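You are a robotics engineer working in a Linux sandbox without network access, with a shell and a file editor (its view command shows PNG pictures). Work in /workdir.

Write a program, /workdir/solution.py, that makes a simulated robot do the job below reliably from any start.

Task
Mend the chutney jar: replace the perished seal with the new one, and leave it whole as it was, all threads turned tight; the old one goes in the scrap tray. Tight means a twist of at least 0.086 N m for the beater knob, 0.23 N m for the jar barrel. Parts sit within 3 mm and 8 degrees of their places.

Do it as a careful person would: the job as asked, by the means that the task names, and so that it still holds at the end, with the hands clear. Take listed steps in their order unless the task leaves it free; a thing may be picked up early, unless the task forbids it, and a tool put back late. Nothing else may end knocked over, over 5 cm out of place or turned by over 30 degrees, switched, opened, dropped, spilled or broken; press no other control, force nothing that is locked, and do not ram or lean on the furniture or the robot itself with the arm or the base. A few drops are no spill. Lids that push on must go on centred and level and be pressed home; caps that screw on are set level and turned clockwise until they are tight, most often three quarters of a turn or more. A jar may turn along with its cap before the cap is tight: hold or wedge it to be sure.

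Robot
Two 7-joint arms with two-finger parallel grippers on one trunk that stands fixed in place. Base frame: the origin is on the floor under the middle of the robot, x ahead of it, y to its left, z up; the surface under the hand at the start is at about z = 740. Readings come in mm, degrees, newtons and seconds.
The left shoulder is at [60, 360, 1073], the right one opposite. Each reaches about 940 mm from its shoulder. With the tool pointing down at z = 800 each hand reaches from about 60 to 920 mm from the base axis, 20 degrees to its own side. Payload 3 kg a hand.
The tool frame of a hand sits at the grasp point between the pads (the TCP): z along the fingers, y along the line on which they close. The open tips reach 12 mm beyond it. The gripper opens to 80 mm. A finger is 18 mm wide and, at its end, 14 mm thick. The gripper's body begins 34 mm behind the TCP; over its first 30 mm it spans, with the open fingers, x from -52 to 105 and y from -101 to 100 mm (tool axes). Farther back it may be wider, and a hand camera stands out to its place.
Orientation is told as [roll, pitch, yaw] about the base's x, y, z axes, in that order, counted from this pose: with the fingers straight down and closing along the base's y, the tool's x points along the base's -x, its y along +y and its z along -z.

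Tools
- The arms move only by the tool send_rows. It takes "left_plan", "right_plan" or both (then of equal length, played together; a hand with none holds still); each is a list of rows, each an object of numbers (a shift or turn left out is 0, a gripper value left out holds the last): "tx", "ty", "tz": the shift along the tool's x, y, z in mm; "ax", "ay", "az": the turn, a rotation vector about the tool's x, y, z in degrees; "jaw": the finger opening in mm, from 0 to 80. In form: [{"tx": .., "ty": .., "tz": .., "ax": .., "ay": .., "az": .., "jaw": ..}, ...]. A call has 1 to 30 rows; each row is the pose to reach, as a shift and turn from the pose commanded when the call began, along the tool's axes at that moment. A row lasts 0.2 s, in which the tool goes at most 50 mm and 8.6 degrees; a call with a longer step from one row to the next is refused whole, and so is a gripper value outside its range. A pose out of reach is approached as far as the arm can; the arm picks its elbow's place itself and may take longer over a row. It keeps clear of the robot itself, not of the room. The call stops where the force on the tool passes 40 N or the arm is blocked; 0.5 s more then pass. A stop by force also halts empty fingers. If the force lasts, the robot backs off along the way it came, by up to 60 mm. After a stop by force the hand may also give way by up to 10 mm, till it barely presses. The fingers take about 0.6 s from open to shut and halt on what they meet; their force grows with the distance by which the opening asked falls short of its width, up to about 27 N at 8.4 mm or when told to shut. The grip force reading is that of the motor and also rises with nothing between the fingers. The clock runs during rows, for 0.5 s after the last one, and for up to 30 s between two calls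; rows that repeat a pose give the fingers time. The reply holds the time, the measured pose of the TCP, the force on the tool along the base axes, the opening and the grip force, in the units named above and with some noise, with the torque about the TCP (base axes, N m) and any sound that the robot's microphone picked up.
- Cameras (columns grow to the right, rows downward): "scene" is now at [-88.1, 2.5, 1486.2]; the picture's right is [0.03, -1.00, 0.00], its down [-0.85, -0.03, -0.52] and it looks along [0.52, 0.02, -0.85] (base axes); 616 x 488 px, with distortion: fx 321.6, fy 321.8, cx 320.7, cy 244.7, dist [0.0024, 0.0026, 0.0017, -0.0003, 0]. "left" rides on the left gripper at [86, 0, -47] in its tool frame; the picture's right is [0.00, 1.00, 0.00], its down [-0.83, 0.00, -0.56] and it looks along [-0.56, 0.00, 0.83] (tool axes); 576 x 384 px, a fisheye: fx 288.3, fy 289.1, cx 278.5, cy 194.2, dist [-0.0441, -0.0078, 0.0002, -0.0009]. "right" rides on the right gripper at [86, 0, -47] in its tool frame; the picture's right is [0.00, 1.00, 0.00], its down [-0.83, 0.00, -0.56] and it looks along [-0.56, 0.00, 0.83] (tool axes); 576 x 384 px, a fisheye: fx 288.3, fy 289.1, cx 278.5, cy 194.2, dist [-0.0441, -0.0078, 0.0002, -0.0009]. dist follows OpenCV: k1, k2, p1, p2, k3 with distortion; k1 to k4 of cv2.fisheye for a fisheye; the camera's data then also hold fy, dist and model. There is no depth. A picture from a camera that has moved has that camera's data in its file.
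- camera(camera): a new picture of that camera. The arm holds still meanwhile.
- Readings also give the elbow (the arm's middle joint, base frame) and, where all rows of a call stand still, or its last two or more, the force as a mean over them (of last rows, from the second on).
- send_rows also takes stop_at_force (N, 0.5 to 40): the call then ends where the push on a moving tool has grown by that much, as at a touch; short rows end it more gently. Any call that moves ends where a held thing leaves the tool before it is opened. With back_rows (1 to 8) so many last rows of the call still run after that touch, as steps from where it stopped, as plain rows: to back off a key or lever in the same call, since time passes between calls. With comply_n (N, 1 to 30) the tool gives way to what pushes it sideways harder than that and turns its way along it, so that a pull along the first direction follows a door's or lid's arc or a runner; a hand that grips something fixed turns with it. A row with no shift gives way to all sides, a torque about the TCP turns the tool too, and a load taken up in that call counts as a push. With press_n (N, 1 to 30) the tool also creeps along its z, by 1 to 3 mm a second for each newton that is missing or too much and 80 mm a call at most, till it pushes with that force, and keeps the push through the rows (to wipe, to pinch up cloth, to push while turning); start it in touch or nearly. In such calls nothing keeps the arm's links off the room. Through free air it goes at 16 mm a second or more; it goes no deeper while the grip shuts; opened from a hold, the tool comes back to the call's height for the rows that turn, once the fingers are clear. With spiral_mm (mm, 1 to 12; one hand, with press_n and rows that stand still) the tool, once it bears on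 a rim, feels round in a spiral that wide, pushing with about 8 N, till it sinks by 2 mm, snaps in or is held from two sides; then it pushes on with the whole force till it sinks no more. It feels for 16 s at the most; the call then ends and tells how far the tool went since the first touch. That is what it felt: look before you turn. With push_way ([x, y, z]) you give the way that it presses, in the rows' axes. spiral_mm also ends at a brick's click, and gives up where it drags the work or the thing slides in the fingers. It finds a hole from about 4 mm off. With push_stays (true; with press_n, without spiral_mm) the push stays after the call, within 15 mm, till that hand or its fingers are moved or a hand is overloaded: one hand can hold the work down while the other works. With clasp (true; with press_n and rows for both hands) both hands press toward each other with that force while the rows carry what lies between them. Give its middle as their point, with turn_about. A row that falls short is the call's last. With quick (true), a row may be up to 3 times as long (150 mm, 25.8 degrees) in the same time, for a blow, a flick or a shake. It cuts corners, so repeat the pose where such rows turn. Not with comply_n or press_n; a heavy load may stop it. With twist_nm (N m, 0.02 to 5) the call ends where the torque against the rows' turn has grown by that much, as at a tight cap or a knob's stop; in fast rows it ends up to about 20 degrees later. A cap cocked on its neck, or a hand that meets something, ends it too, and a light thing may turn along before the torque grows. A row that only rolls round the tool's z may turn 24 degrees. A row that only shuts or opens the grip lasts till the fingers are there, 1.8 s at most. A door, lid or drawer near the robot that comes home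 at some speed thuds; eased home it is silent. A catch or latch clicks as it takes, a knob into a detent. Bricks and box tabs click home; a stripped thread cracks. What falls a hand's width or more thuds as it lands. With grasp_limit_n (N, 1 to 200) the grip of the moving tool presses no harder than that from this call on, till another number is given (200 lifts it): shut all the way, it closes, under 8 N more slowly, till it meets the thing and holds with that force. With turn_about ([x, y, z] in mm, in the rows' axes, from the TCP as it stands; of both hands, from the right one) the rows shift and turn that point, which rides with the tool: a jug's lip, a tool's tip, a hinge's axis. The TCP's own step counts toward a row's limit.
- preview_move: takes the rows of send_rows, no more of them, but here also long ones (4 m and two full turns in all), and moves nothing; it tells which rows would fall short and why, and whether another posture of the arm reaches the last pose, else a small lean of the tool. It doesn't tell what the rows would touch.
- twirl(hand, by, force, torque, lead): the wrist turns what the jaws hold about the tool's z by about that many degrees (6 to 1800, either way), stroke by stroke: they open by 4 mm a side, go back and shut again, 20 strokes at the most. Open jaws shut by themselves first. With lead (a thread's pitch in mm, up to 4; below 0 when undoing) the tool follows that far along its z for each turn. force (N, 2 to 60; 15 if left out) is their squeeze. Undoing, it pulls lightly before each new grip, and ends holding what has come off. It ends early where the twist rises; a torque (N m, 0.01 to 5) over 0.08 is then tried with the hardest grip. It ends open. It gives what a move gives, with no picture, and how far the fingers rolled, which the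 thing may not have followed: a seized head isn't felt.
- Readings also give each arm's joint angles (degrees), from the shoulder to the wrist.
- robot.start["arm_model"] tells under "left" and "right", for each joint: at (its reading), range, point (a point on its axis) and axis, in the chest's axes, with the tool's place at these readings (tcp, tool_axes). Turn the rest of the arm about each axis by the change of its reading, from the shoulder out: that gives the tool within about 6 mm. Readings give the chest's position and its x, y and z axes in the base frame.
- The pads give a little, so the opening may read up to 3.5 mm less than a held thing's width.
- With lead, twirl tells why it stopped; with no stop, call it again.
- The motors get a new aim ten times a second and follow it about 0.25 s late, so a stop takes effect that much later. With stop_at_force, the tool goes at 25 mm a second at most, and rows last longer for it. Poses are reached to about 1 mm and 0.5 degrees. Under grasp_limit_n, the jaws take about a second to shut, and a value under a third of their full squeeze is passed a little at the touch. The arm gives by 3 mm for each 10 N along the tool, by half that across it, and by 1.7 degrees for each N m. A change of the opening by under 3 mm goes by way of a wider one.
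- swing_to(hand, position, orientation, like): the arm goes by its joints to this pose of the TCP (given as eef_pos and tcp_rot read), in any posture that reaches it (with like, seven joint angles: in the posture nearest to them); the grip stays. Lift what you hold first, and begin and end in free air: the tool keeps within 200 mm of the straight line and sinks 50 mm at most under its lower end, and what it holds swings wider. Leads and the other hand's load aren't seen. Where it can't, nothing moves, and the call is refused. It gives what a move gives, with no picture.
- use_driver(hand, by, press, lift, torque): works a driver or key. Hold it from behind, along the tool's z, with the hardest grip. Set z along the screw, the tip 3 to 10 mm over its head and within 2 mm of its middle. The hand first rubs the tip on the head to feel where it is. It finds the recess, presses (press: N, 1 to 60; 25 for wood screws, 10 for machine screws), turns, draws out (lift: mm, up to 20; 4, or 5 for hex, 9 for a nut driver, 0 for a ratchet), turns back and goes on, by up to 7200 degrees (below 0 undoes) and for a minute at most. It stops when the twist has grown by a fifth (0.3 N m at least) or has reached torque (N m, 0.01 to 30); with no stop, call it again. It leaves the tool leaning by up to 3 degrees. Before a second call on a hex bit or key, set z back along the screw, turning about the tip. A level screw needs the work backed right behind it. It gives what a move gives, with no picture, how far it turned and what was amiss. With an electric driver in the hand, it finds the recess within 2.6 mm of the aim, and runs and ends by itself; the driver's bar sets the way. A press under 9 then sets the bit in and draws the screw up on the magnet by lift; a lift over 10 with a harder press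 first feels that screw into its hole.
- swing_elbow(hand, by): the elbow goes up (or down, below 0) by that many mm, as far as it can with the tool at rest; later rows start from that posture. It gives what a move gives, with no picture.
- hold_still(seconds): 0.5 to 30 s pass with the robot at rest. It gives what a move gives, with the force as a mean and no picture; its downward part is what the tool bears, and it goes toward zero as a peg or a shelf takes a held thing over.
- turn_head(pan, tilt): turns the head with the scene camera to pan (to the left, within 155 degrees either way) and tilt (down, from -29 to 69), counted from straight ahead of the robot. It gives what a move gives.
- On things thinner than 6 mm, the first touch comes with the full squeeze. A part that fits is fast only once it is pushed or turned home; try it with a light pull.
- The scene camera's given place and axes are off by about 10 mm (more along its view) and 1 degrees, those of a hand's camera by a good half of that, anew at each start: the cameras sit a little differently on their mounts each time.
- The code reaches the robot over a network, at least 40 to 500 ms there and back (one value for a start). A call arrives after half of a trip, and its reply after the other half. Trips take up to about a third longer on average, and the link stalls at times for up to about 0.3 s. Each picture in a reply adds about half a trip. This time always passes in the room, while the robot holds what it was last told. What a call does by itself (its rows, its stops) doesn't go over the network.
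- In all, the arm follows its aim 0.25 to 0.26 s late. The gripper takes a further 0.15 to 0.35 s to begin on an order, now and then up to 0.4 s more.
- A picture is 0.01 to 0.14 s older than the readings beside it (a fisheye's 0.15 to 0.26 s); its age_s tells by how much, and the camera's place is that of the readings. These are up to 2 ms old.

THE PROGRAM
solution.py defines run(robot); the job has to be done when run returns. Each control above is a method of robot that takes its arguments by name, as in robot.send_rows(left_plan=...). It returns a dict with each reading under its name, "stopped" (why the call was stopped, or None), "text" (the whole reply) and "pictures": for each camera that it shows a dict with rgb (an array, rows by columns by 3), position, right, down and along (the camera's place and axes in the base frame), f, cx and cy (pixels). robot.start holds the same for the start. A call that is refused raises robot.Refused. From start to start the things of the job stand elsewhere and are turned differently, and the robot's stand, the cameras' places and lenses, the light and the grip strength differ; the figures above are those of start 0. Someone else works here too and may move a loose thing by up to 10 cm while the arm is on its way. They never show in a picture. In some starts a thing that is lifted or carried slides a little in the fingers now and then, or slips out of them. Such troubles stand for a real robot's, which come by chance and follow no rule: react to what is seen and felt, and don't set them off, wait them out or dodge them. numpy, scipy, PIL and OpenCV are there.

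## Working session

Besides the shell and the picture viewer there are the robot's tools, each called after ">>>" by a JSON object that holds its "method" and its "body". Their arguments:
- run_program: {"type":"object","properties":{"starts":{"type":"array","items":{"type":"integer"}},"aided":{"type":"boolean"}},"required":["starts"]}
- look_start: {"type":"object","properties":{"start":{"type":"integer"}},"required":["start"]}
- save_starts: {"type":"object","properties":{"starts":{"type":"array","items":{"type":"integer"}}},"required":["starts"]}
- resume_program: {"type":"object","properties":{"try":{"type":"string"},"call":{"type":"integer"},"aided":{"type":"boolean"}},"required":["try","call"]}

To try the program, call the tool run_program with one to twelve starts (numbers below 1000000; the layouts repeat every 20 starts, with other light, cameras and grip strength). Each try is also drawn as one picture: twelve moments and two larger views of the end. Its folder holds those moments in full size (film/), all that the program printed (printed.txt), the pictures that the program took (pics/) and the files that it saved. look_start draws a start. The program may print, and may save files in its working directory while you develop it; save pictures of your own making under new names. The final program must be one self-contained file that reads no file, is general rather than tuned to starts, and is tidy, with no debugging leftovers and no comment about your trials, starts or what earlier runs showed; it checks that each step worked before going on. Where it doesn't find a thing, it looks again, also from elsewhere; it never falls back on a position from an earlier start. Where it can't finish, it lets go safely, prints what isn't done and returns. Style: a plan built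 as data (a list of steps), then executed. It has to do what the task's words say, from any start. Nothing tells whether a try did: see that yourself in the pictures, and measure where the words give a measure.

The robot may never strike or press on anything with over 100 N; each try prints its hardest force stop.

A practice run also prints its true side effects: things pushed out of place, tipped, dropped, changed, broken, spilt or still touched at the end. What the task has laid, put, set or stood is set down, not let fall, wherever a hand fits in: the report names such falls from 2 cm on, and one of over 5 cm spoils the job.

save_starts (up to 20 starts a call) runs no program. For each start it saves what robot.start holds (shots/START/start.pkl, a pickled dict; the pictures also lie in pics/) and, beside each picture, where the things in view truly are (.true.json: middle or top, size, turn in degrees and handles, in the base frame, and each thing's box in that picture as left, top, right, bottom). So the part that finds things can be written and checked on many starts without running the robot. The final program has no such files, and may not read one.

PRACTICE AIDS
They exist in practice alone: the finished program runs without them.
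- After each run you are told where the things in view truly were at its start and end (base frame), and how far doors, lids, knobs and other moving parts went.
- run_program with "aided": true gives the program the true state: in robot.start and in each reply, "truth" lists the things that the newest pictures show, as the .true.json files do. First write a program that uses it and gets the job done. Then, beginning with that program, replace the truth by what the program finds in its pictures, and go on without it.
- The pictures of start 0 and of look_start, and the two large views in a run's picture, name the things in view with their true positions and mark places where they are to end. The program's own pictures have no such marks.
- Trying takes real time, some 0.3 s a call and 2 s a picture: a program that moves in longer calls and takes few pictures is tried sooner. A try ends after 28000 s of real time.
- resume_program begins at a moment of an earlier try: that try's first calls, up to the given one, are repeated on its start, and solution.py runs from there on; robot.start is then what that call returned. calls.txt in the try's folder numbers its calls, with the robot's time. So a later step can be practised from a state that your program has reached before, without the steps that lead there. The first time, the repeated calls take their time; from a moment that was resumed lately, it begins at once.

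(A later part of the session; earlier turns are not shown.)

View /workdir/tmp/scenes0.png

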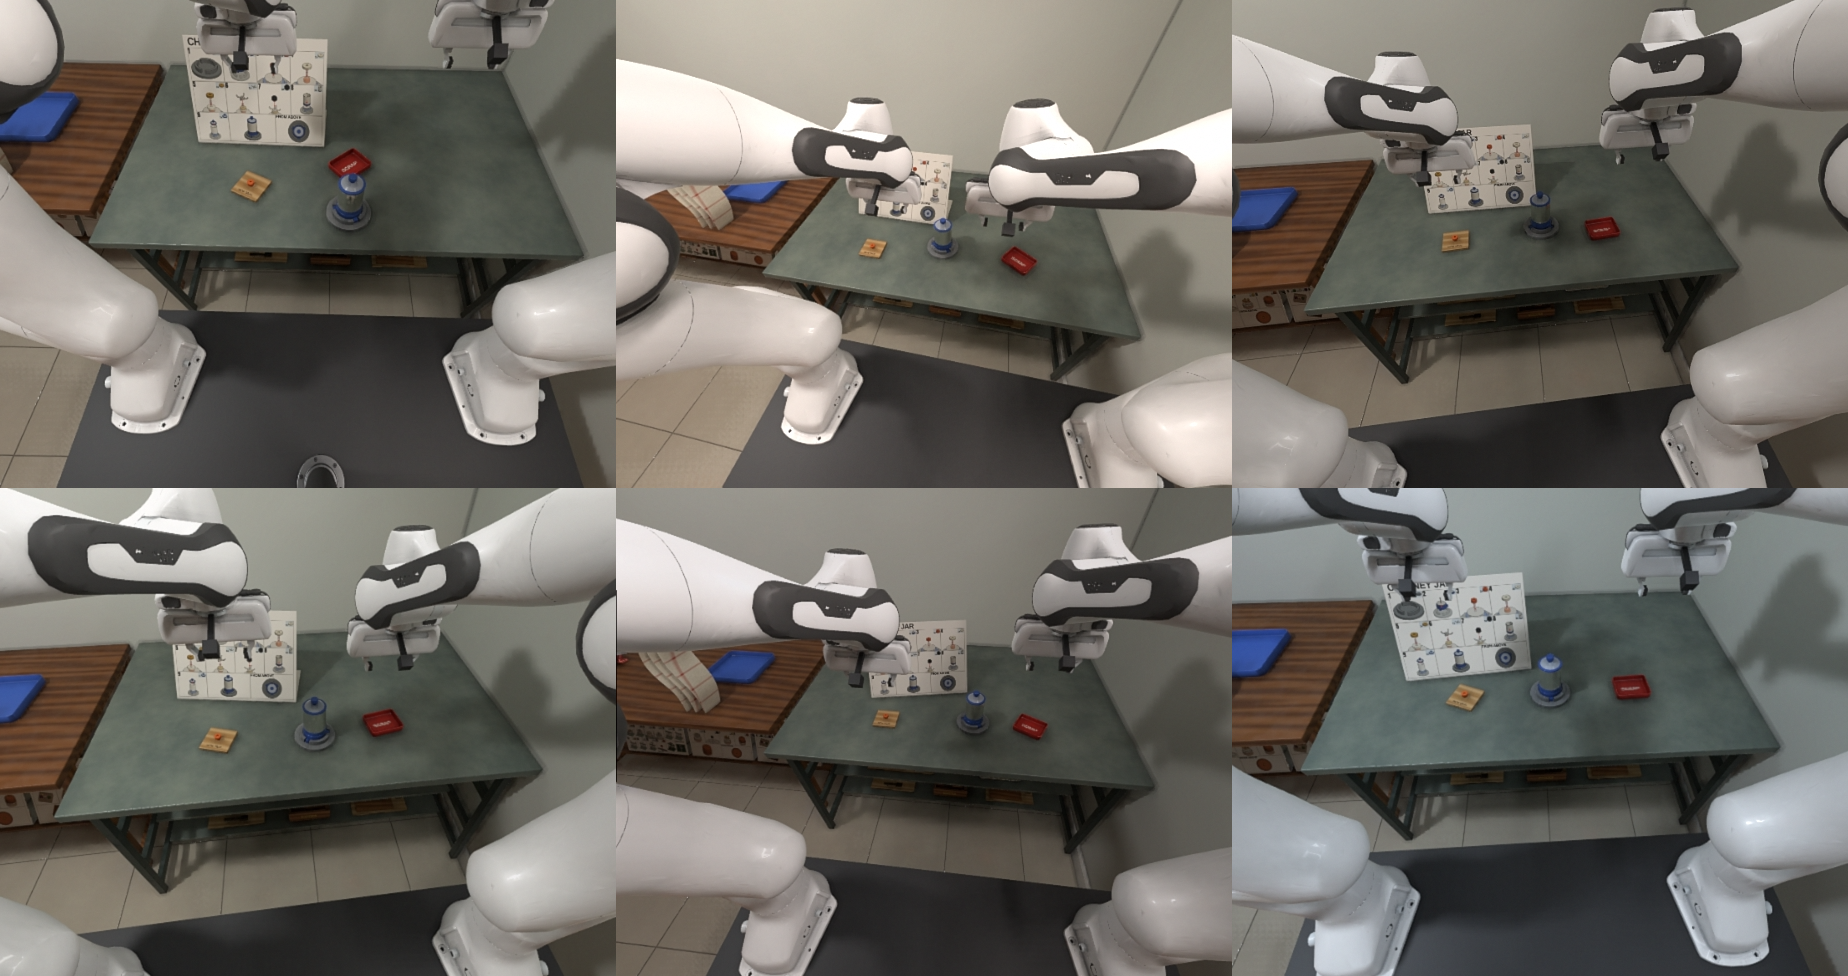

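View /workdir/tmp/l.png

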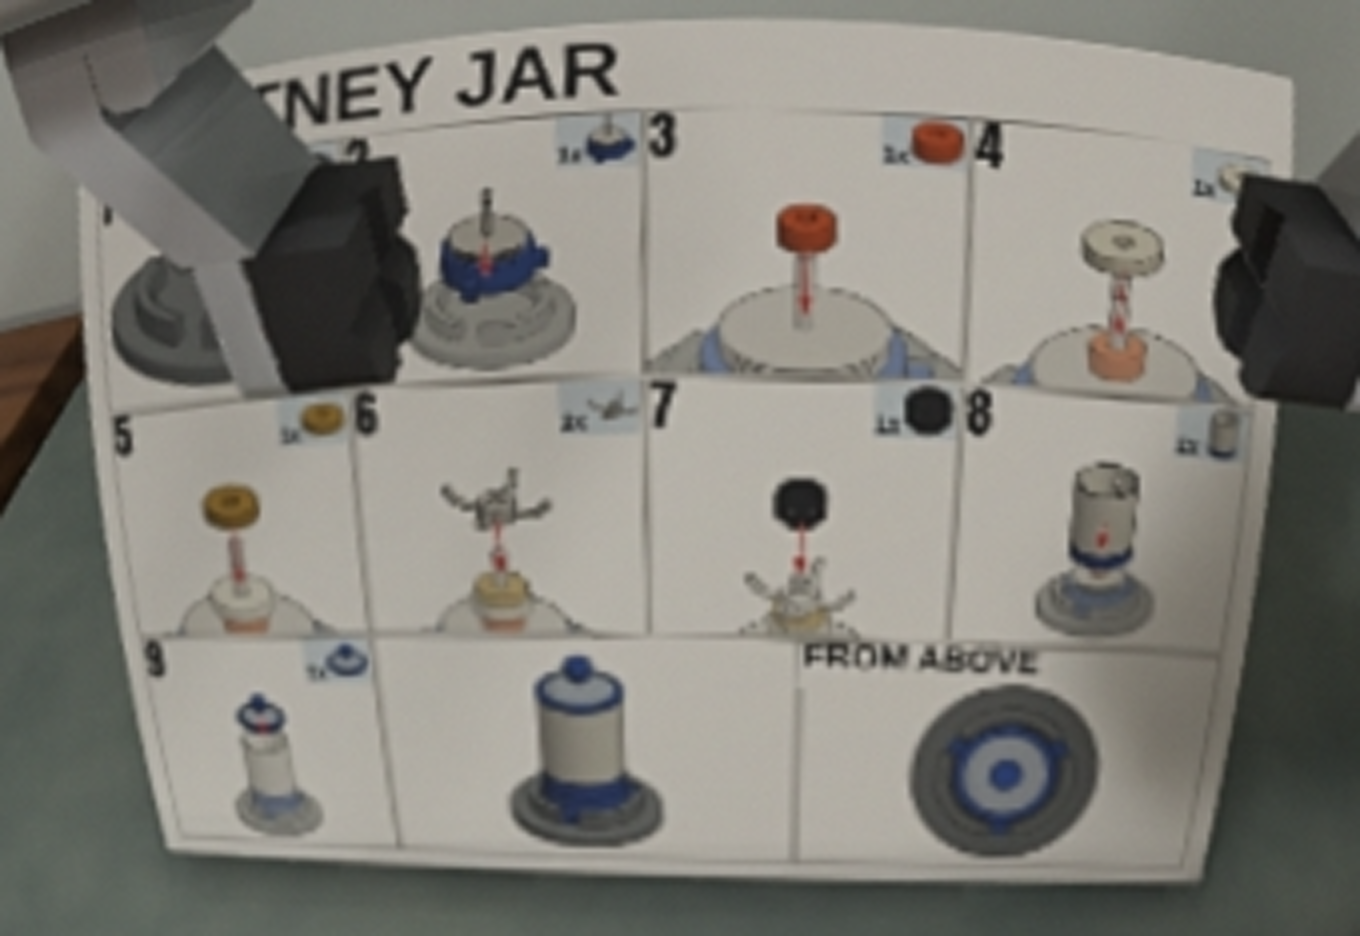

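```bash
cd /workdir; python3 -c "
import json,glob
for s in range(20):
    seen={}
    for c in ['scene','left','right']:
        d=json.load(open(f'shots/{s}/pics/000_{c}.true.json'))
        for t in d['things']:
            seen.setdefault(t['name'],t)
    import pickle
    st=pickle.load(open(f'shots/{s}/start.pkl','rb'))
    g=lambda n:(seen[n]['centre'][:2],seen[n]['yaw']) if n in seen else None
    print(s,len(seen),g('jar holder'),g('spares board'),g('scrap tray'),g('chutney jar leaflet'),st['left_eef_pos'],st['right_eef_pos'],st['head pan, tilt'],st['left_tcp_rot'],st['chest position'],seen['jar holder']['foot_top_z'],seen['jar barrel']['size'])
"
python3 -c "
import cv2,numpy as np
ims=[cv2.resize(cv2.imread(f'shots/{s}/pics/000_left.png'),(480,320))[::-1,::-1] for s in range(20)]
cv2.imwrite('tmp/lefts.png',np.vstack([np.hstack(ims[i*4:i*4+4]) for i in range(5)]))
"
```

```text
0 9 ([465.0, -62.0], -64.0) ([555.0, 230.0], -116.0) ([646.0, -69.0], -49.0) ([834.0, 221.0], -91.0) [623.1, 175.2, 1074.4] [589.7, -291.3, 1114.0] [1.9, 58.7] [0.0, 0.0, 0.0] [-0.2, -0.1, 1073.2] [740.0, 768.0] [68.0, 69.0, 88.0]
1 8 ([600.0, 134.0], -50.0) ([540.0, 417.0], -92.0) ([579.0, -172.0], -126.0) None [443.1, 269.6, 1059.8] [406.9, -55.5, 1083.9] [11.6, 47.1] [0.0, 0.0, 0.0] [-0.1, -0.0, 1073.0] [740.0, 768.0] [68.0, 69.0, 88.0]
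2 9 ([762.0, -71.0], -35.0) ([726.0, 234.0], -87.0) ([719.0, -288.0], -85.0) ([989.0, 145.0], -90.0) [618.4, 195.5, 1066.8] [556.8, -300.7, 1131.0] [-5.7, 46.3] [0.0, 0.0, 0.0] [0.2, 0.0, 1072.9] [740.0, 768.0] [68.0, 69.0, 88.0]
3 8 ([650.0, -94.0], -128.0) ([666.0, 204.0], -108.0) ([678.0, -320.0], -79.0) None [528.6, 101.3, 1135.9] [563.9, -261.4, 1058.9] [-7.8, 45.1] [0.0, 0.0, 0.0] [-0.0, 0.1, 1073.0] [740.0, 768.0] [68.0, 69.0, 88.0]
4 8 ([726.0, -49.0], -56.0) ([711.0, 297.0], -91.0) ([721.0, -269.0], -118.0) None [482.8, 231.2, 1099.3] [540.0, -205.9, 1134.5] [6.2, 46.1] [0.0, 0.0, 0.0] [0.1, -0.1, 1073.0] [740.0, 768.0] [68.0, 69.0, 88.0]
5 9 ([641.0, -42.0], -89.0) ([638.0, 229.0], -114.0) ([648.0, -307.0], -87.0) ([840.0, 234.0], -85.0) [614.1, 239.7, 1107.0] [554.2, -284.5, 1138.9] [-3.1, 53.1] [0.0, 0.0, 0.0] [-0.1, -0.1, 1073.0] [740.0, 768.0] [68.0, 69.0, 88.0]
6 8 ([645.0, -47.0], -149.0) ([710.0, 250.0], -80.0) ([753.0, -302.0], -84.0) None [513.6, 181.4, 1058.0] [469.1, -225.7, 1044.7] [-5.9, 38.1] [0.0, 0.0, 0.0] [0.0, 0.0, 1072.9] [740.0, 768.0] [68.0, 69.0, 88.0]
7 8 ([701.0, 121.0], -123.0) ([716.0, 377.0], -82.0) ([677.0, -134.0], -71.0) None [499.8, 296.4, 1086.0] [602.8, -176.3, 1121.0] [0.9, 41.6] [0.0, 0.0, 0.0] [-0.0, -0.0, 1072.9] [740.0, 768.0] [68.0, 69.0, 88.0]
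8 9 ([550.0, 73.0], -109.0) ([570.0, 257.0], -104.0) ([608.0, -317.0], -72.0) ([779.0, 261.0], -81.0) [461.8, 252.6, 1084.7] [543.9, -211.4, 1095.8] [1.1, 48.4] [0.0, 0.0, 0.0] [0.1, -0.0, 1073.0] [740.0, 768.0] [68.0, 69.0, 88.0]
9 9 ([607.0, 30.0], -135.0) ([627.0, 307.0], -83.0) ([639.0, -260.0], -65.0) ([868.0, 276.0], -74.0) [543.4, 273.8, 1081.0] [498.8, -154.8, 1065.2] [3.5, 46.6] [0.0, 0.0, 0.0] [-0.1, -0.0, 1073.0] [740.0, 768.0] [68.0, 69.0, 88.0]
10 8 ([612.0, 9.0], -116.0) ([634.0, 332.0], -87.0) ([697.0, -212.0], -111.0) None [612.5, 254.5, 1138.9] [507.3, -153.9, 1125.0] [3.9, 45.8] [0.0, 0.0, 0.0] [0.0, -0.1, 1073.0] [740.0, 768.0] [68.0, 69.0, 88.0]
11 9 ([662.0, -18.0], -122.0) ([691.0, 230.0], -74.0) ([668.0, -289.0], -87.0) ([926.0, 181.0], -84.0) [591.4, 164.1, 1064.4] [596.4, -208.0, 1101.9] [-4.0, 44.4] [0.0, 0.0, 0.0] [-0.0, 0.0, 1073.0] [740.0, 768.0] [68.0, 69.0, 88.0]
12 8 ([621.0, 117.0], -79.0) ([669.0, 302.0], -76.0) ([629.0, -68.0], -163.0) None [493.0, 283.0, 1054.8] [673.9, -156.3, 1094.6] [9.5, 45.2] [0.0, 0.0, 0.0] [-0.1, -0.1, 1073.0] [740.0, 768.0] [68.0, 69.0, 88.0]
13 9 ([412.0, 97.0], -132.0) ([523.0, 405.0], -103.0) ([566.0, -132.0], -92.0) ([794.0, 309.0], -95.0) [531.1, 373.3, 1062.2] [406.3, -58.1, 1070.7] [13.0, 53.7] [0.0, 0.0, 0.0] [-0.1, -0.2, 1073.1] [740.0, 768.0] [68.0, 69.0, 88.0]
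14 9 ([566.0, -35.0], -105.0) ([559.0, 240.0], -105.0) ([505.0, -314.0], -65.0) ([781.0, 213.0], -83.0) [605.8, 237.4, 1126.9] [549.1, -279.4, 1044.1] [-10.6, 55.4] [0.0, 0.0, 0.0] [-0.2, -0.0, 1073.1] [740.0, 768.0] [68.0, 69.0, 88.0]
15 9 ([473.0, -5.0], -150.0) ([605.0, 246.0], -111.0) ([592.0, -271.0], -81.0) ([843.0, 121.0], -76.0) [512.9, 252.2, 1075.1] [522.4, -186.3, 1047.4] [6.6, 58.1] [0.0, 0.0, 0.0] [0.0, 0.0, 1072.9] [740.0, 768.0] [68.0, 69.0, 88.0]
16 9 ([597.0, -3.0], -108.0) ([544.0, 301.0], -67.0) ([570.0, -265.0], -95.0) ([859.0, 238.0], -72.0) [597.3, 238.9, 1068.8] [564.0, -263.2, 1048.9] [3.0, 46.2] [0.0, 0.0, 0.0] [0.0, 0.0, 1073.0] [740.0, 768.0] [68.0, 69.0, 88.0]
17 8 ([694.0, 79.0], -127.0) ([682.0, 358.0], -91.0) ([691.0, -194.0], -109.0) None [569.8, 390.5, 1109.3] [484.5, -173.3, 1129.8] [4.0, 43.0] [0.0, 0.0, 0.0] [-0.1, -0.0, 1073.0] [740.0, 768.0] [68.0, 69.0, 88.0]
18 9 ([601.0, -31.0], -119.0) ([701.0, 305.0], -80.0) ([642.0, -244.0], -110.0) ([932.0, 267.0], -102.0) [531.9, 225.0, 1036.2] [504.6, -269.0, 1137.1] [4.4, 47.5] [0.0, 0.0, 0.0] [-0.1, -0.1, 1073.0] [740.0, 768.0] [68.0, 69.0, 88.0]
19 9 ([547.0, -3.0], -34.0) ([547.0, 221.0], -87.0) ([613.0, -286.0], -114.0) ([841.0, 210.0], -94.0) [585.9, 292.1, 1103.9] [474.1, -208.7, 1083.5] [-3.0, 50.8] [0.0, 0.0, 0.0] [0.0, 0.1, 1073.1] [740.0, 768.0] [68.0, 69.0, 88.0]
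```

View /workdir/tmp/lefts.png

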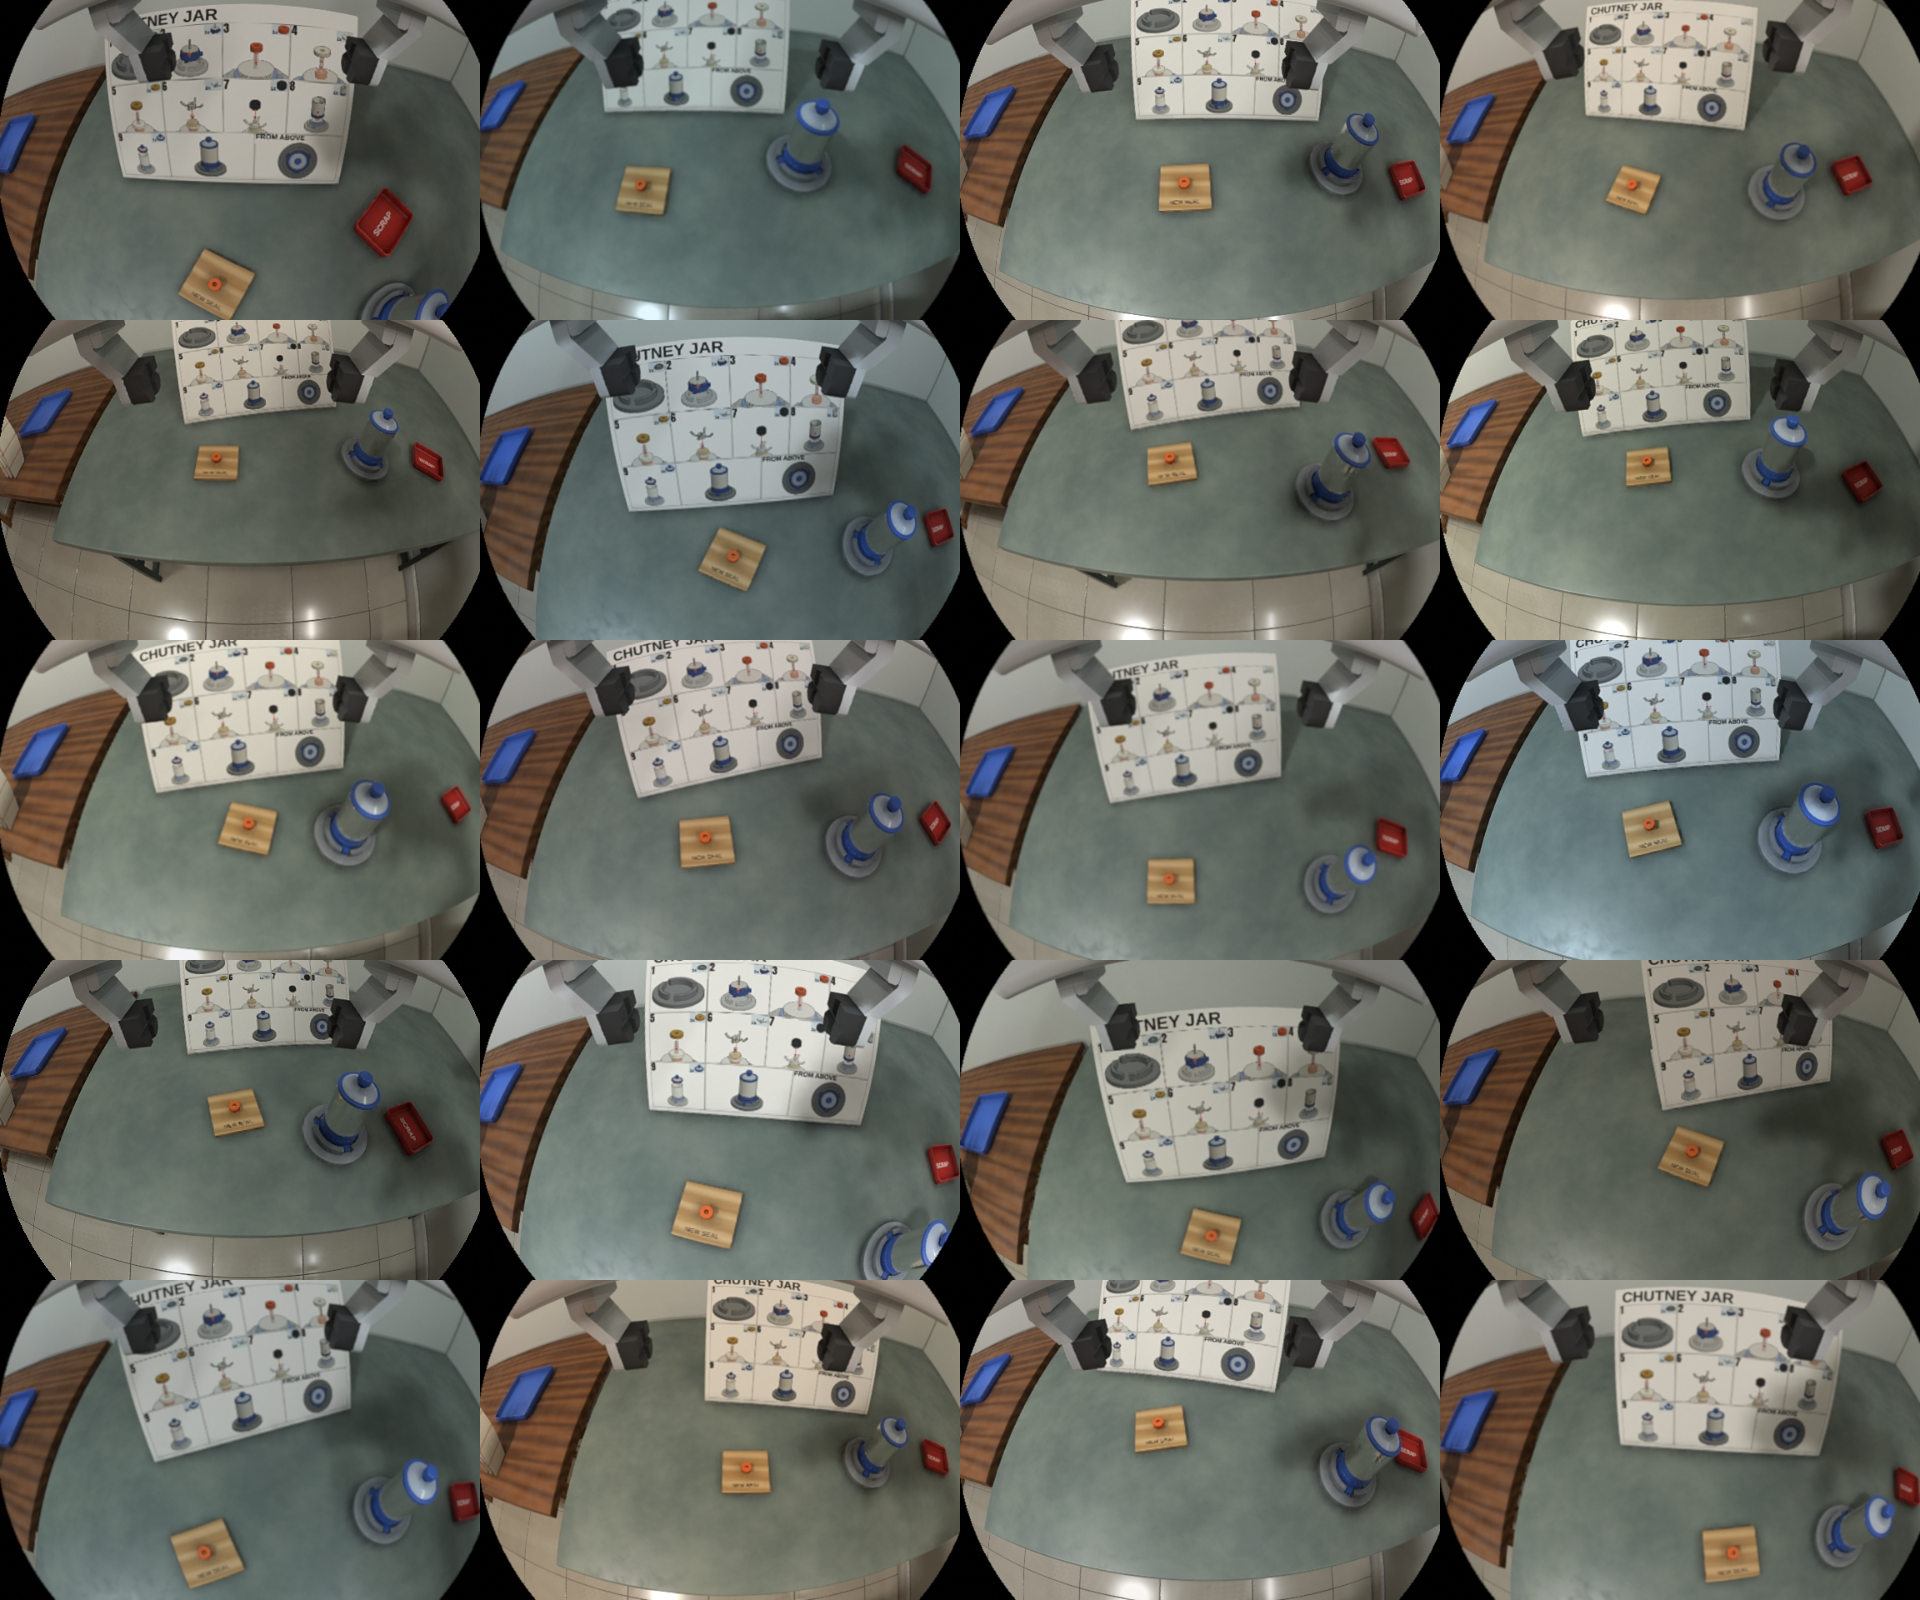

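```bash
cd /workdir; cat > lib0.py <<'EOF'
import numpy as np, cv2, pickle, json
from scipy.spatial.transform import Rotation as Rot
R0=np.diag([-1.,1,-1])
def rot(rpy): return Rot.from_euler('xyz',rpy,degrees=True).as_matrix()@R0
def rpy_of(R): return Rot.from_matrix(R@R0.T).as_euler('xyz',degrees=True)
class Bot:
    def __init__(s,robot):
        s.r=robot; s.last=robot.start; s.n=0; s.truth={}
        s.note(robot.start)
    def note(s,rep):
        if rep is None: return
        if 'left_eef_pos' in rep: s.last=rep
        t=rep.get('truth')
        if t:
            if isinstance(t,dict): t=t.get('things',t)
            for x in t: s.truth[x['name']]=x
        return rep
    def pose(s,h): return np.array(s.last[h+'_eef_pos'],float), rot(s.last[h+'_tcp_rot'])
    def show(s,h,tag=''):
        l=s.last
        print(tag,'t',l['t'],'p',l[h+'_eef_pos'],'r',l[h+'_tcp_rot'],'F',l[h+'_ft_force'],'T',l[h+'_wrist_torque'],'w',l[h+'_gripper_width'],'g',l[h+'_gripper_force'],'stop',l['stopped'])
    def rows(s,h,rows,**k):
        return s.note(s.r.send_rows(**{h+'_plan':rows},**k))
    def go(s,h,p=None,rpy=None,jaw=None,step=30,astep=8,hold=0,**k):
        p0,Ra=s.pose(h)
        p=p0 if p is None else np.array(p,float)
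        Rb=Ra if rpy is None else rot(rpy)
        d=Ra.T@(p-p0); rv=Rot.from_matrix(Ra.T@Rb).as_rotvec(degrees=True)
        n=int(max(1,np.ceil(np.linalg.norm(d)/step),np.ceil(np.linalg.norm(rv)/astep)))
        if n>30-hold:
            f=(30-hold)/n*0.99
            Rm=Ra@Rot.from_rotvec(rv*f,degrees=True).as_matrix()
            r=s.go(h,p0+(p-p0)*f,rpy_of(Rm),jaw,step,astep,0,**k)
            if r['stopped']: return r
            return s.go(h,p,rpy_of(Rb),jaw,step,astep,hold,**k)
        rows=[]
        for i in list(range(1,n+1))+[n]*hold:
            f=i/n
            r=dict(tx=d[0]*f,ty=d[1]*f,tz=d[2]*f,ax=rv[0]*f,ay=rv[1]*f,az=rv[2]*f)
            r={a:float(b) for a,b in r.items()}
            if jaw is not None: r['jaw']=float(jaw)
            rows.append(r)
        return s.rows(h,rows,**k)
    def jaw(s,h,w,n=1,**k): return s.rows(h,[{'jaw':float(w)}]*n,**k)
    def pic(s,c,name=None):
        rep=s.note(s.r.camera(camera=c))
        p=rep['pictures'][c]
        if name:
            pickle.dump(dict(pic=p,rep={k:v for k,v in rep.items() if k!='pictures'}),open(name+'.pkl','wb'))
        return p
    def tr(s,*names):
        for n,t in s.truth.items():
            if not names or any(x in n for x in names): print('   ',{k:v for k,v in t.items() if k!='box'})
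EOF
cat > solution.py <<'EOF'
import sys,os
sys.path.insert(0,'/workdir')
from lib0 import *
def run(robot):
    print(os.getcwd(), dir(robot))
    b=Bot(robot)
    print(robot.start.keys()); print(robot.start.get('truth'))
    J=np.array(b.truth['jar holder']['centre'])
    L=np.array(b.truth['chutney jar leaflet']['centre'])
    r=b.go('left',[L[0]-200,L[1]+90,1030],[0,-20,0]); print(r['text']); print(r.keys(), r['pictures'].keys())
    b.pic('left','a0')
    b.go('left',[L[0]-180,L[1]+90,960],[0,-25,0]); b.pic('left','a1'); b.show('left')
    b.go('left',[L[0]-180,L[1]-90,960],[0,-25,0]); b.pic('left','a2'); b.show('left')
    b.go('left',[500,350,1050],[0,0,0]); b.show('left')
    b.go('right',[J[0],J[1],1000],[0,0,0]); b.pic('right','a3'); b.show('right')
    b.go('right',[J[0],J[1],930],[0,0,0]); b.pic('right','a4'); b.show('right')
    b.go('right',[J[0]+86,J[1],940],[0,0,0]); b.pic('right','a5'); b.show('right')
    b.go('right',[J[0]-80,J[1],940],[0,0,0]); 
    b.go('right',[J[0]-80,J[1],830],[0,-30,0]); r=b.pic('right','a6'); b.show('right')
    print(b.last['text'])
    b.tr()
EOF
```

```text
(no output)
```

>>> {"method": "run_program", "body": {"starts": [5], "aided": true}}

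```text
start 5: the program ran to its end; ended at 20 s after 16 calls; force stops 0; side effects: none; picture: runs/002_start5/film.png
truly, at the start (base frame, mm): jar holder middle [641.0, -42.0, 754.0], turned -89.0 degrees; jar foot middle [636.0, -42.0, 790.0], turned -89.0 degrees; new seal middle [638.0, 229.0, 760.0], turned -114.0 degrees; jar barrel middle [641.0, -42.0, 822.0], turned -89.0 degrees; chutney jar lid middle [641.0, -42.0, 879.0], turned -89.0 degrees; scrap top [648.0, -307.0, 744.0], turned -87.0 degrees; chutney jar leaflet middle [840.0, 234.0, 873.0], turned -85.0 degrees; spares board middle [638.0, 229.0, 751.0], turned -114.0 degrees; scrap tray middle [648.0, -307.0, 751.0], turned -87.0 degrees
truly, at the end (base frame, mm): jar holder middle [641.0, -42.0, 754.0], turned -89.0 degrees; jar foot middle [636.0, -42.0, 790.0], turned -89.0 degrees; new seal middle [638.0, 229.0, 760.0], turned -114.0 degrees; jar barrel middle [641.0, -42.0, 822.0], turned -89.0 degrees; chutney jar lid middle [641.0, -42.0, 879.0], turned -89.0 degrees; scrap top [648.0, -307.0, 744.0], turned -87.0 degrees; scrap tray middle [648.0, -307.0, 751.0], turned -87.0 degrees; spares board middle [638.0, 229.0, 751.0], turned -114.0 degrees; chutney jar leaflet middle [840.0, 234.0, 873.0], turned -85.0 degrees
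1001.0] r [-0.1, 0.1, 0.0] F [-0.3, -0.3, 0.4] T [0.02, -0.03, -0.01] w 79.9 g 0.0 stop None
 t 13.9 p [641.5, -42.9, 930.1] r [0.0, 0.0, 0.0] F [-0.3, 0.1, -0.6] T [0.02, -0.03, -0.02] w 79.9 g 0.0 stop None
 t 15.8 p [726.9, -42.6, 939.9] r [0.0, 0.1, 0.0] F [0.0, -0.2, 0.2] T [-0.04, -0.04, -0.01] w 79.9 g 0.1 stop None
 t 19.9 p [561.0, -42.9, 830.3] r [0.1, -29.9, 0.1] F [-0.2, -0.1, -0.6] T [-0.01, 0.03, 0.02] w 79.9 g 0.1 stop None
t: 19.9
left_eef_pos: [502.5, 349.3, 1049.9]
left_tcp_rot: [-0.3, 0.0, -0.5]
left_ft_force: [0.4, 0.7, -0.1]
left_wrist_torque: [0.02, -0.01, -0.04]
left_gripper_width: 80.1
left_gripper_force: 0.0
left_joint angles: [10.0, -16.8, -8.4, 140.0, -2.6, 56.6, 2.8]
left_elbow: [48.0, 374.4, 1398.9]
right_eef_pos: [561.0, -42.9, 830.3]
right_tcp_rot: [0.1, -29.9, 0.1]
right_ft_force: [-0.2, -0.1, -0.6]
right_wrist_torque: [-0.01, 0.03, 0.02]
right_gripper_width: 79.9
right_gripper_force: 0.1
right_joint angles: [53.1, 29.5, -25.1, 125.6, -64.1, 4.3, 96.7]
right_elbow: [220.9, -205.1, 1309.5]
right joints allow a turn about the tool's z of: [130.0, -310.0]
chest position: [-0.1, -0.4, 1073.0]
chest axes: [[1.0, -0.0001, 0.0], [0.0001, 1.0, 0.0002], [0.0, -0.0002, 1.0]]
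head pan, tilt: [-3.1, 53.1]
    {'name': 'jar holder', 'centre': [641.0, -42.0, 754.0], 'size': [128.0, 128.0, 28.0], 'yaw': -89.0, 'tilt': 0, 'foot_top_z': [740.0, 768.0]}
    {'name': 'jar foot', 'centre': [636.0, -42.0, 790.0], 'size': [84.0, 80.0, 73.0], 'yaw': -89.0, 'tilt': 0, 'foot_top_z': [754.0, 827.0]}
    {'name': 'new seal', 'centre': [638.0, 229.0, 760.0], 'size': [19.0, 20.0, 9.0], 'yaw': -114.0, 'tilt': 0, 'foot_top_z': [756.0, 765.0]}
    {'name': 'jar barrel', 'centre': [641.0, -42.0, 822.0], 'size': [68.0, 69.0, 88.0], 'yaw': -89.0, 'tilt': 0, 'foot_top_z': [778.0, 866.0]}
    {'name': 'chutney jar lid', 'centre': [641.0, -42.0, 879.0], 'size': [70.0, 70.0, 39.0], 'yaw': -89.0, 'tilt': 0, 'foot_top_z': [859.0, 898.0]}
    {'name': 'scrap', 'top': [648.0, -307.0, 744.0], 'size': [104.0, 84.0], 'yaw': -87.0}
    {'name': 'chutney jar leaflet', 'centre': [840.0, 234.0, 873.0], 'size': [420.0, 193.0, 265.0], 'yaw': -85.0, 'tilt': 0, 'foot_top_z': [740.0, 1005.0]}
    {'name': 'spares board', 'centre': [638.0, 229.0, 751.0], 'size': [90.0, 90.0, 22.0], 'yaw': -114.0, 'tilt': 0, 'foot_top_z': [740.0, 762.0]}
    {'name': 'scrap tray', 'centre': [648.0, -307.0, 751.0], 'size': [110.0, 90.0, 22.0], 'yaw': -87.0, 'tilt': 0, 'foot_top_z': [740.0, 762.0]}
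```

```bash
cd /workdir; ls -R runs/002_start5 | head -80; cat runs/002_start5/printed.txt | cut -c1-600 | head -40; cat runs/002_start5/calls.txt | cut -c1-200
```

```text
runs/002_start5:
a0.pkl
a1.pkl
a2.pkl
a3.pkl
a4.pkl
a5.pkl
a6.pkl
calls.txt
film
film.png
pics
printed.txt
solution.py

runs/002_start5/film:
00_0s.png
01_0s.png
02_6s.png
03_6s.png
04_6s.png
05_12s.png
06_12s.png
07_18s.png
08_18s.png
09_18s.png
10_20s.png
11_20s.png

runs/002_start5/pics:
000_left.json
000_left.png
000_right.json
000_right.png
000_scene.json
000_scene.png
002_left.json
002_left.png
004_left.json
004_left.png
007_left.json
007_left.png
011_right.json
011_right.png
013_right.json
013_right.png
015_right.json
015_right.png
019_right.json
019_right.png
/workdir/runs/002_start5 ['Refused', '__class__', '__delattr__', '__dict__', '__dir__', '__doc__', '__eq__', '__firstlineno__', '__format__', '__ge__', '__getattr__', '__getattribute__', '__getstate__', '__gt__', '__hash__', '__init__', '__init_subclass__', '__le__', '__lt__', '__module__', '__ne__', '__new__', '__reduce__', '__reduce_ex__', '__repr__', '__setattr__', '__sizeof__', '__static_attributes__', '__str__', '__subclasshook__', '__weakref__', '_answer', '_n', 'start']
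dict_keys(['stopped', 'text', 't', 'left_eef_pos', 'left_tcp_rot', 'left_ft_force', 'left_wrist_torque', 'left_gripper_width', 'left_gripper_force', 'left_joint angles', 'left_elbow', 'right_eef_pos', 'right_tcp_rot', 'right_ft_force', 'right_wrist_torque', 'right_gripper_width', 'right_gripper_force', 'right_joint angles', 'right_elbow', 'chest position', 'chest axes', 'head pan, tilt', 'truth', 'pictures', 'arm_model'])
[{'name': 'jar holder', 'centre': [641.0, -42.0, 754.0], 'size': [128.0, 128.0, 28.0], 'yaw': -89.0, 'tilt': 0, 'foot_top_z': [740.0, 768.0]}, {'name': 'jar foot', 'centre': [636.0, -42.0, 790.0], 'size': [84.0, 80.0, 73.0], 'yaw': -89.0, 'tilt': 0, 'foot_top_z': [754.0, 827.0]}, {'name': 'new seal', 'centre': [638.0, 229.0, 760.0], 'size': [19.0, 20.0, 9.0], 'yaw': -114.0, 'tilt': 0, 'foot_top_z': [756.0, 765.0]}, {'name': 'jar barrel', 'centre': [641.0, -42.0, 822.0], 'size': [68.0, 69.0, 88.0], 'yaw': -89.0, 'tilt': 0, 'foot_top_z': [778.0, 866.0]}, {'name': 'chutney jar lid', 'centre': [64
t: 1.5
left_eef_pos: [640.7, 323.7, 1030.4]
left_tcp_rot: [-0.1, -19.8, -0.2]
left_ft_force: [0.2, -0.6, -0.3]
left_wrist_torque: [0.03, 0.02, 0.05]
left_gripper_width: 80.1
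left_gripper_force: 0.0
left_joint angles: [3.1, 0.7, 0.6, 130.8, -2.3, 28.7, 5.3]
left_elbow: [146.0, 353.1, 1387.8]
right_eef_pos: [554.2, -284.7, 1138.9]
right_tcp_rot: [0.0, 0.0, 0.0]
right_ft_force: [-0.3, 0.8, 0.2]
right_wrist_torque: [-0.01, -0.04, 0.0]
right_gripper_width: 79.9
right_gripper_force: 0.0
right_joint angles: [4.8, -10.6, 3.6, 120.5, 0.7, 70.1, 8.1]
right_elbow: [83.0, -350.1, 1399.5]
left joints allow a turn about the tool's z of: [210.0, -110.0]
chest position: [-0.2, -0.3, 1073.0]
chest axes: [[1.0, 0.0, 0.0001], [0.0, 1.0, 0.0002], [-0.0001, -0.0002, 1.0]]
head pan, tilt: [-3.1, 53.1]
dict_keys(['stopped', 'text', 't', 'left_eef_pos', 'left_tcp_rot', 'left_ft_force', 'left_wrist_torque', 'left_gripper_width', 'left_gripper_force', 'left_joint angles', 'left_elbow', 'right_eef_pos', 'right_tcp_rot', 'right_ft_force', 'right_wrist_torque', 'right_gripper_width', 'right_gripper_force', 'right_joint angles', 'right_elbow', "left joints allow a turn about the tool's z of", 'chest position', 'chest axes', 'head pan, tilt', 'truth', 'pictures']) dict_keys([])
 t 3.5 p [659.6, 323.6, 959.5] r [0.3, -24.9, 0.0] F [0.1, 0.4, -0.4] T [0.03, -0.01, 0.04] w 80.1 g 0.1 stop None
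 t 5.9 p [659.7, 145.5, 960.4] r [-0.1, -25.4, 0.5] F [0.0, 1.0, -0.3] T [-0.02, -0.02, -0.03] w 80.1 g 0.0 stop None
 t 9.2 p [502.0, 350.0, 1049.5] r [-0.4, -0.1, -0.5] F [0.5, 0.1, 0.8] T [0.0, -0.01, 0.02] w 80.1 g 0.1 stop None
 t 12.0 p [640.5, -41.0, 1001.0] r [-0.1, 0.1, 0.0] F [-0.3, -0.3, 0.4] T [0.02, -0.03, -0.01] w 79.9 g 0.0 stop None
 t 13.9 p [641.5, -42.9, 930.1] r [0.0, 0.0, 0.0] F [-0.3, 0.1, -0.6] T [0.02, -0.03, -0.02] w 79.9 g 0.0 stop None
 t 15.8 p [726.9, -42.6, 939.9] r [0.0, 0.1, 0.0] F [0.0, -0.2, 0.2] T [-0.04, -0.04, -0.01] w 79.9 g 0.1 stop None
 t 19.9 p [561.0, -42.9, 830.3] r [0.1, -29.9, 0.1] F [-0.2, -0.1, -0.6] T [-0.01, 0.03, 0.02] w 79.9 g 0.1 stop None
t: 19.9
left_eef_pos: [502.5, 349.3, 1049.9]
left_tcp_rot: [-0.3, 0.0, -0.5]
left_ft_force: [0.4, 0.7, -0.1]
left_wrist_torque: [0.02, -0.01, -0.04]
left_gripper_width: 80.1
left_gripper_force: 0.0
left_joint angles: [10.0, -16.8, -8.4, 140.0, -2.6, 56.6, 2.8]
1 1.5 s send_rows
2 1.8 s camera
3 3.5 s send_rows
4 3.8 s camera
5 5.9 s send_rows
6 6.3 s camera
7 9.2 s send_rows
8 12.0 s send_rows
9 12.4 s camera
10 13.9 s send_rows
11 14.2 s camera
12 15.8 s send_rows
13 16.1 s camera
14 18.2 s send_rows
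15 19.9 s send_rows
16 20.2 s camera
```

```bash
cd /workdir; cat > mont.py <<'EOF'
import sys,cv2,numpy as np,pickle,glob
# usage: mont.py out cols scale [crop=x0,y0,x1,y1] files...
out,cols,sc=sys.argv[1],int(sys.argv[2]),float(sys.argv[3]); fs=sys.argv[4:]
crop=None
if fs[0].startswith('crop='): crop=list(map(int,fs[0][5:].split(','))); fs=fs[1:]
ims=[]
for f in fs:
    if f.endswith('.pkl'): i=pickle.load(open(f,'rb'))['pic']['rgb'][...,::-1]
    else: i=cv2.imread(f)
    if i.shape[0]==384: i=i[::-1,::-1]
    if crop: i=i[crop[1]:crop[3],crop[0]:crop[2]]
    i=cv2.resize(i,None,fx=sc,fy=sc,interpolation=cv2.INTER_CUBIC if sc>=1 else cv2.INTER_AREA)
    cv2.putText(i,f.split('/')[-1][:-4],(4,14),0,0.5,(0,255,255),1)
    ims.append(i)
h=max(i.shape[0] for i in ims); w=max(i.shape[1] for i in ims)
ims=[np.pad(i,((0,h-i.shape[0]),(0,w-i.shape[1]),(0,0))) for i in ims]
while len(ims)%cols: ims.append(ims[0]*0)
cv2.imwrite(out,np.vstack([np.hstack(ims[i:i+cols]) for i in range(0,len(ims),cols)]))
EOF
R=runs/002_start5; python3 mont.py tmp/a.png 1 2.2 $R/a1.pkl $R/a2.pkl; python3 mont.py tmp/b.png 2 1.6 $R/a3.pkl $R/a4.pkl $R/a5.pkl $R/a6.pkl
```

```text
(no output)
```

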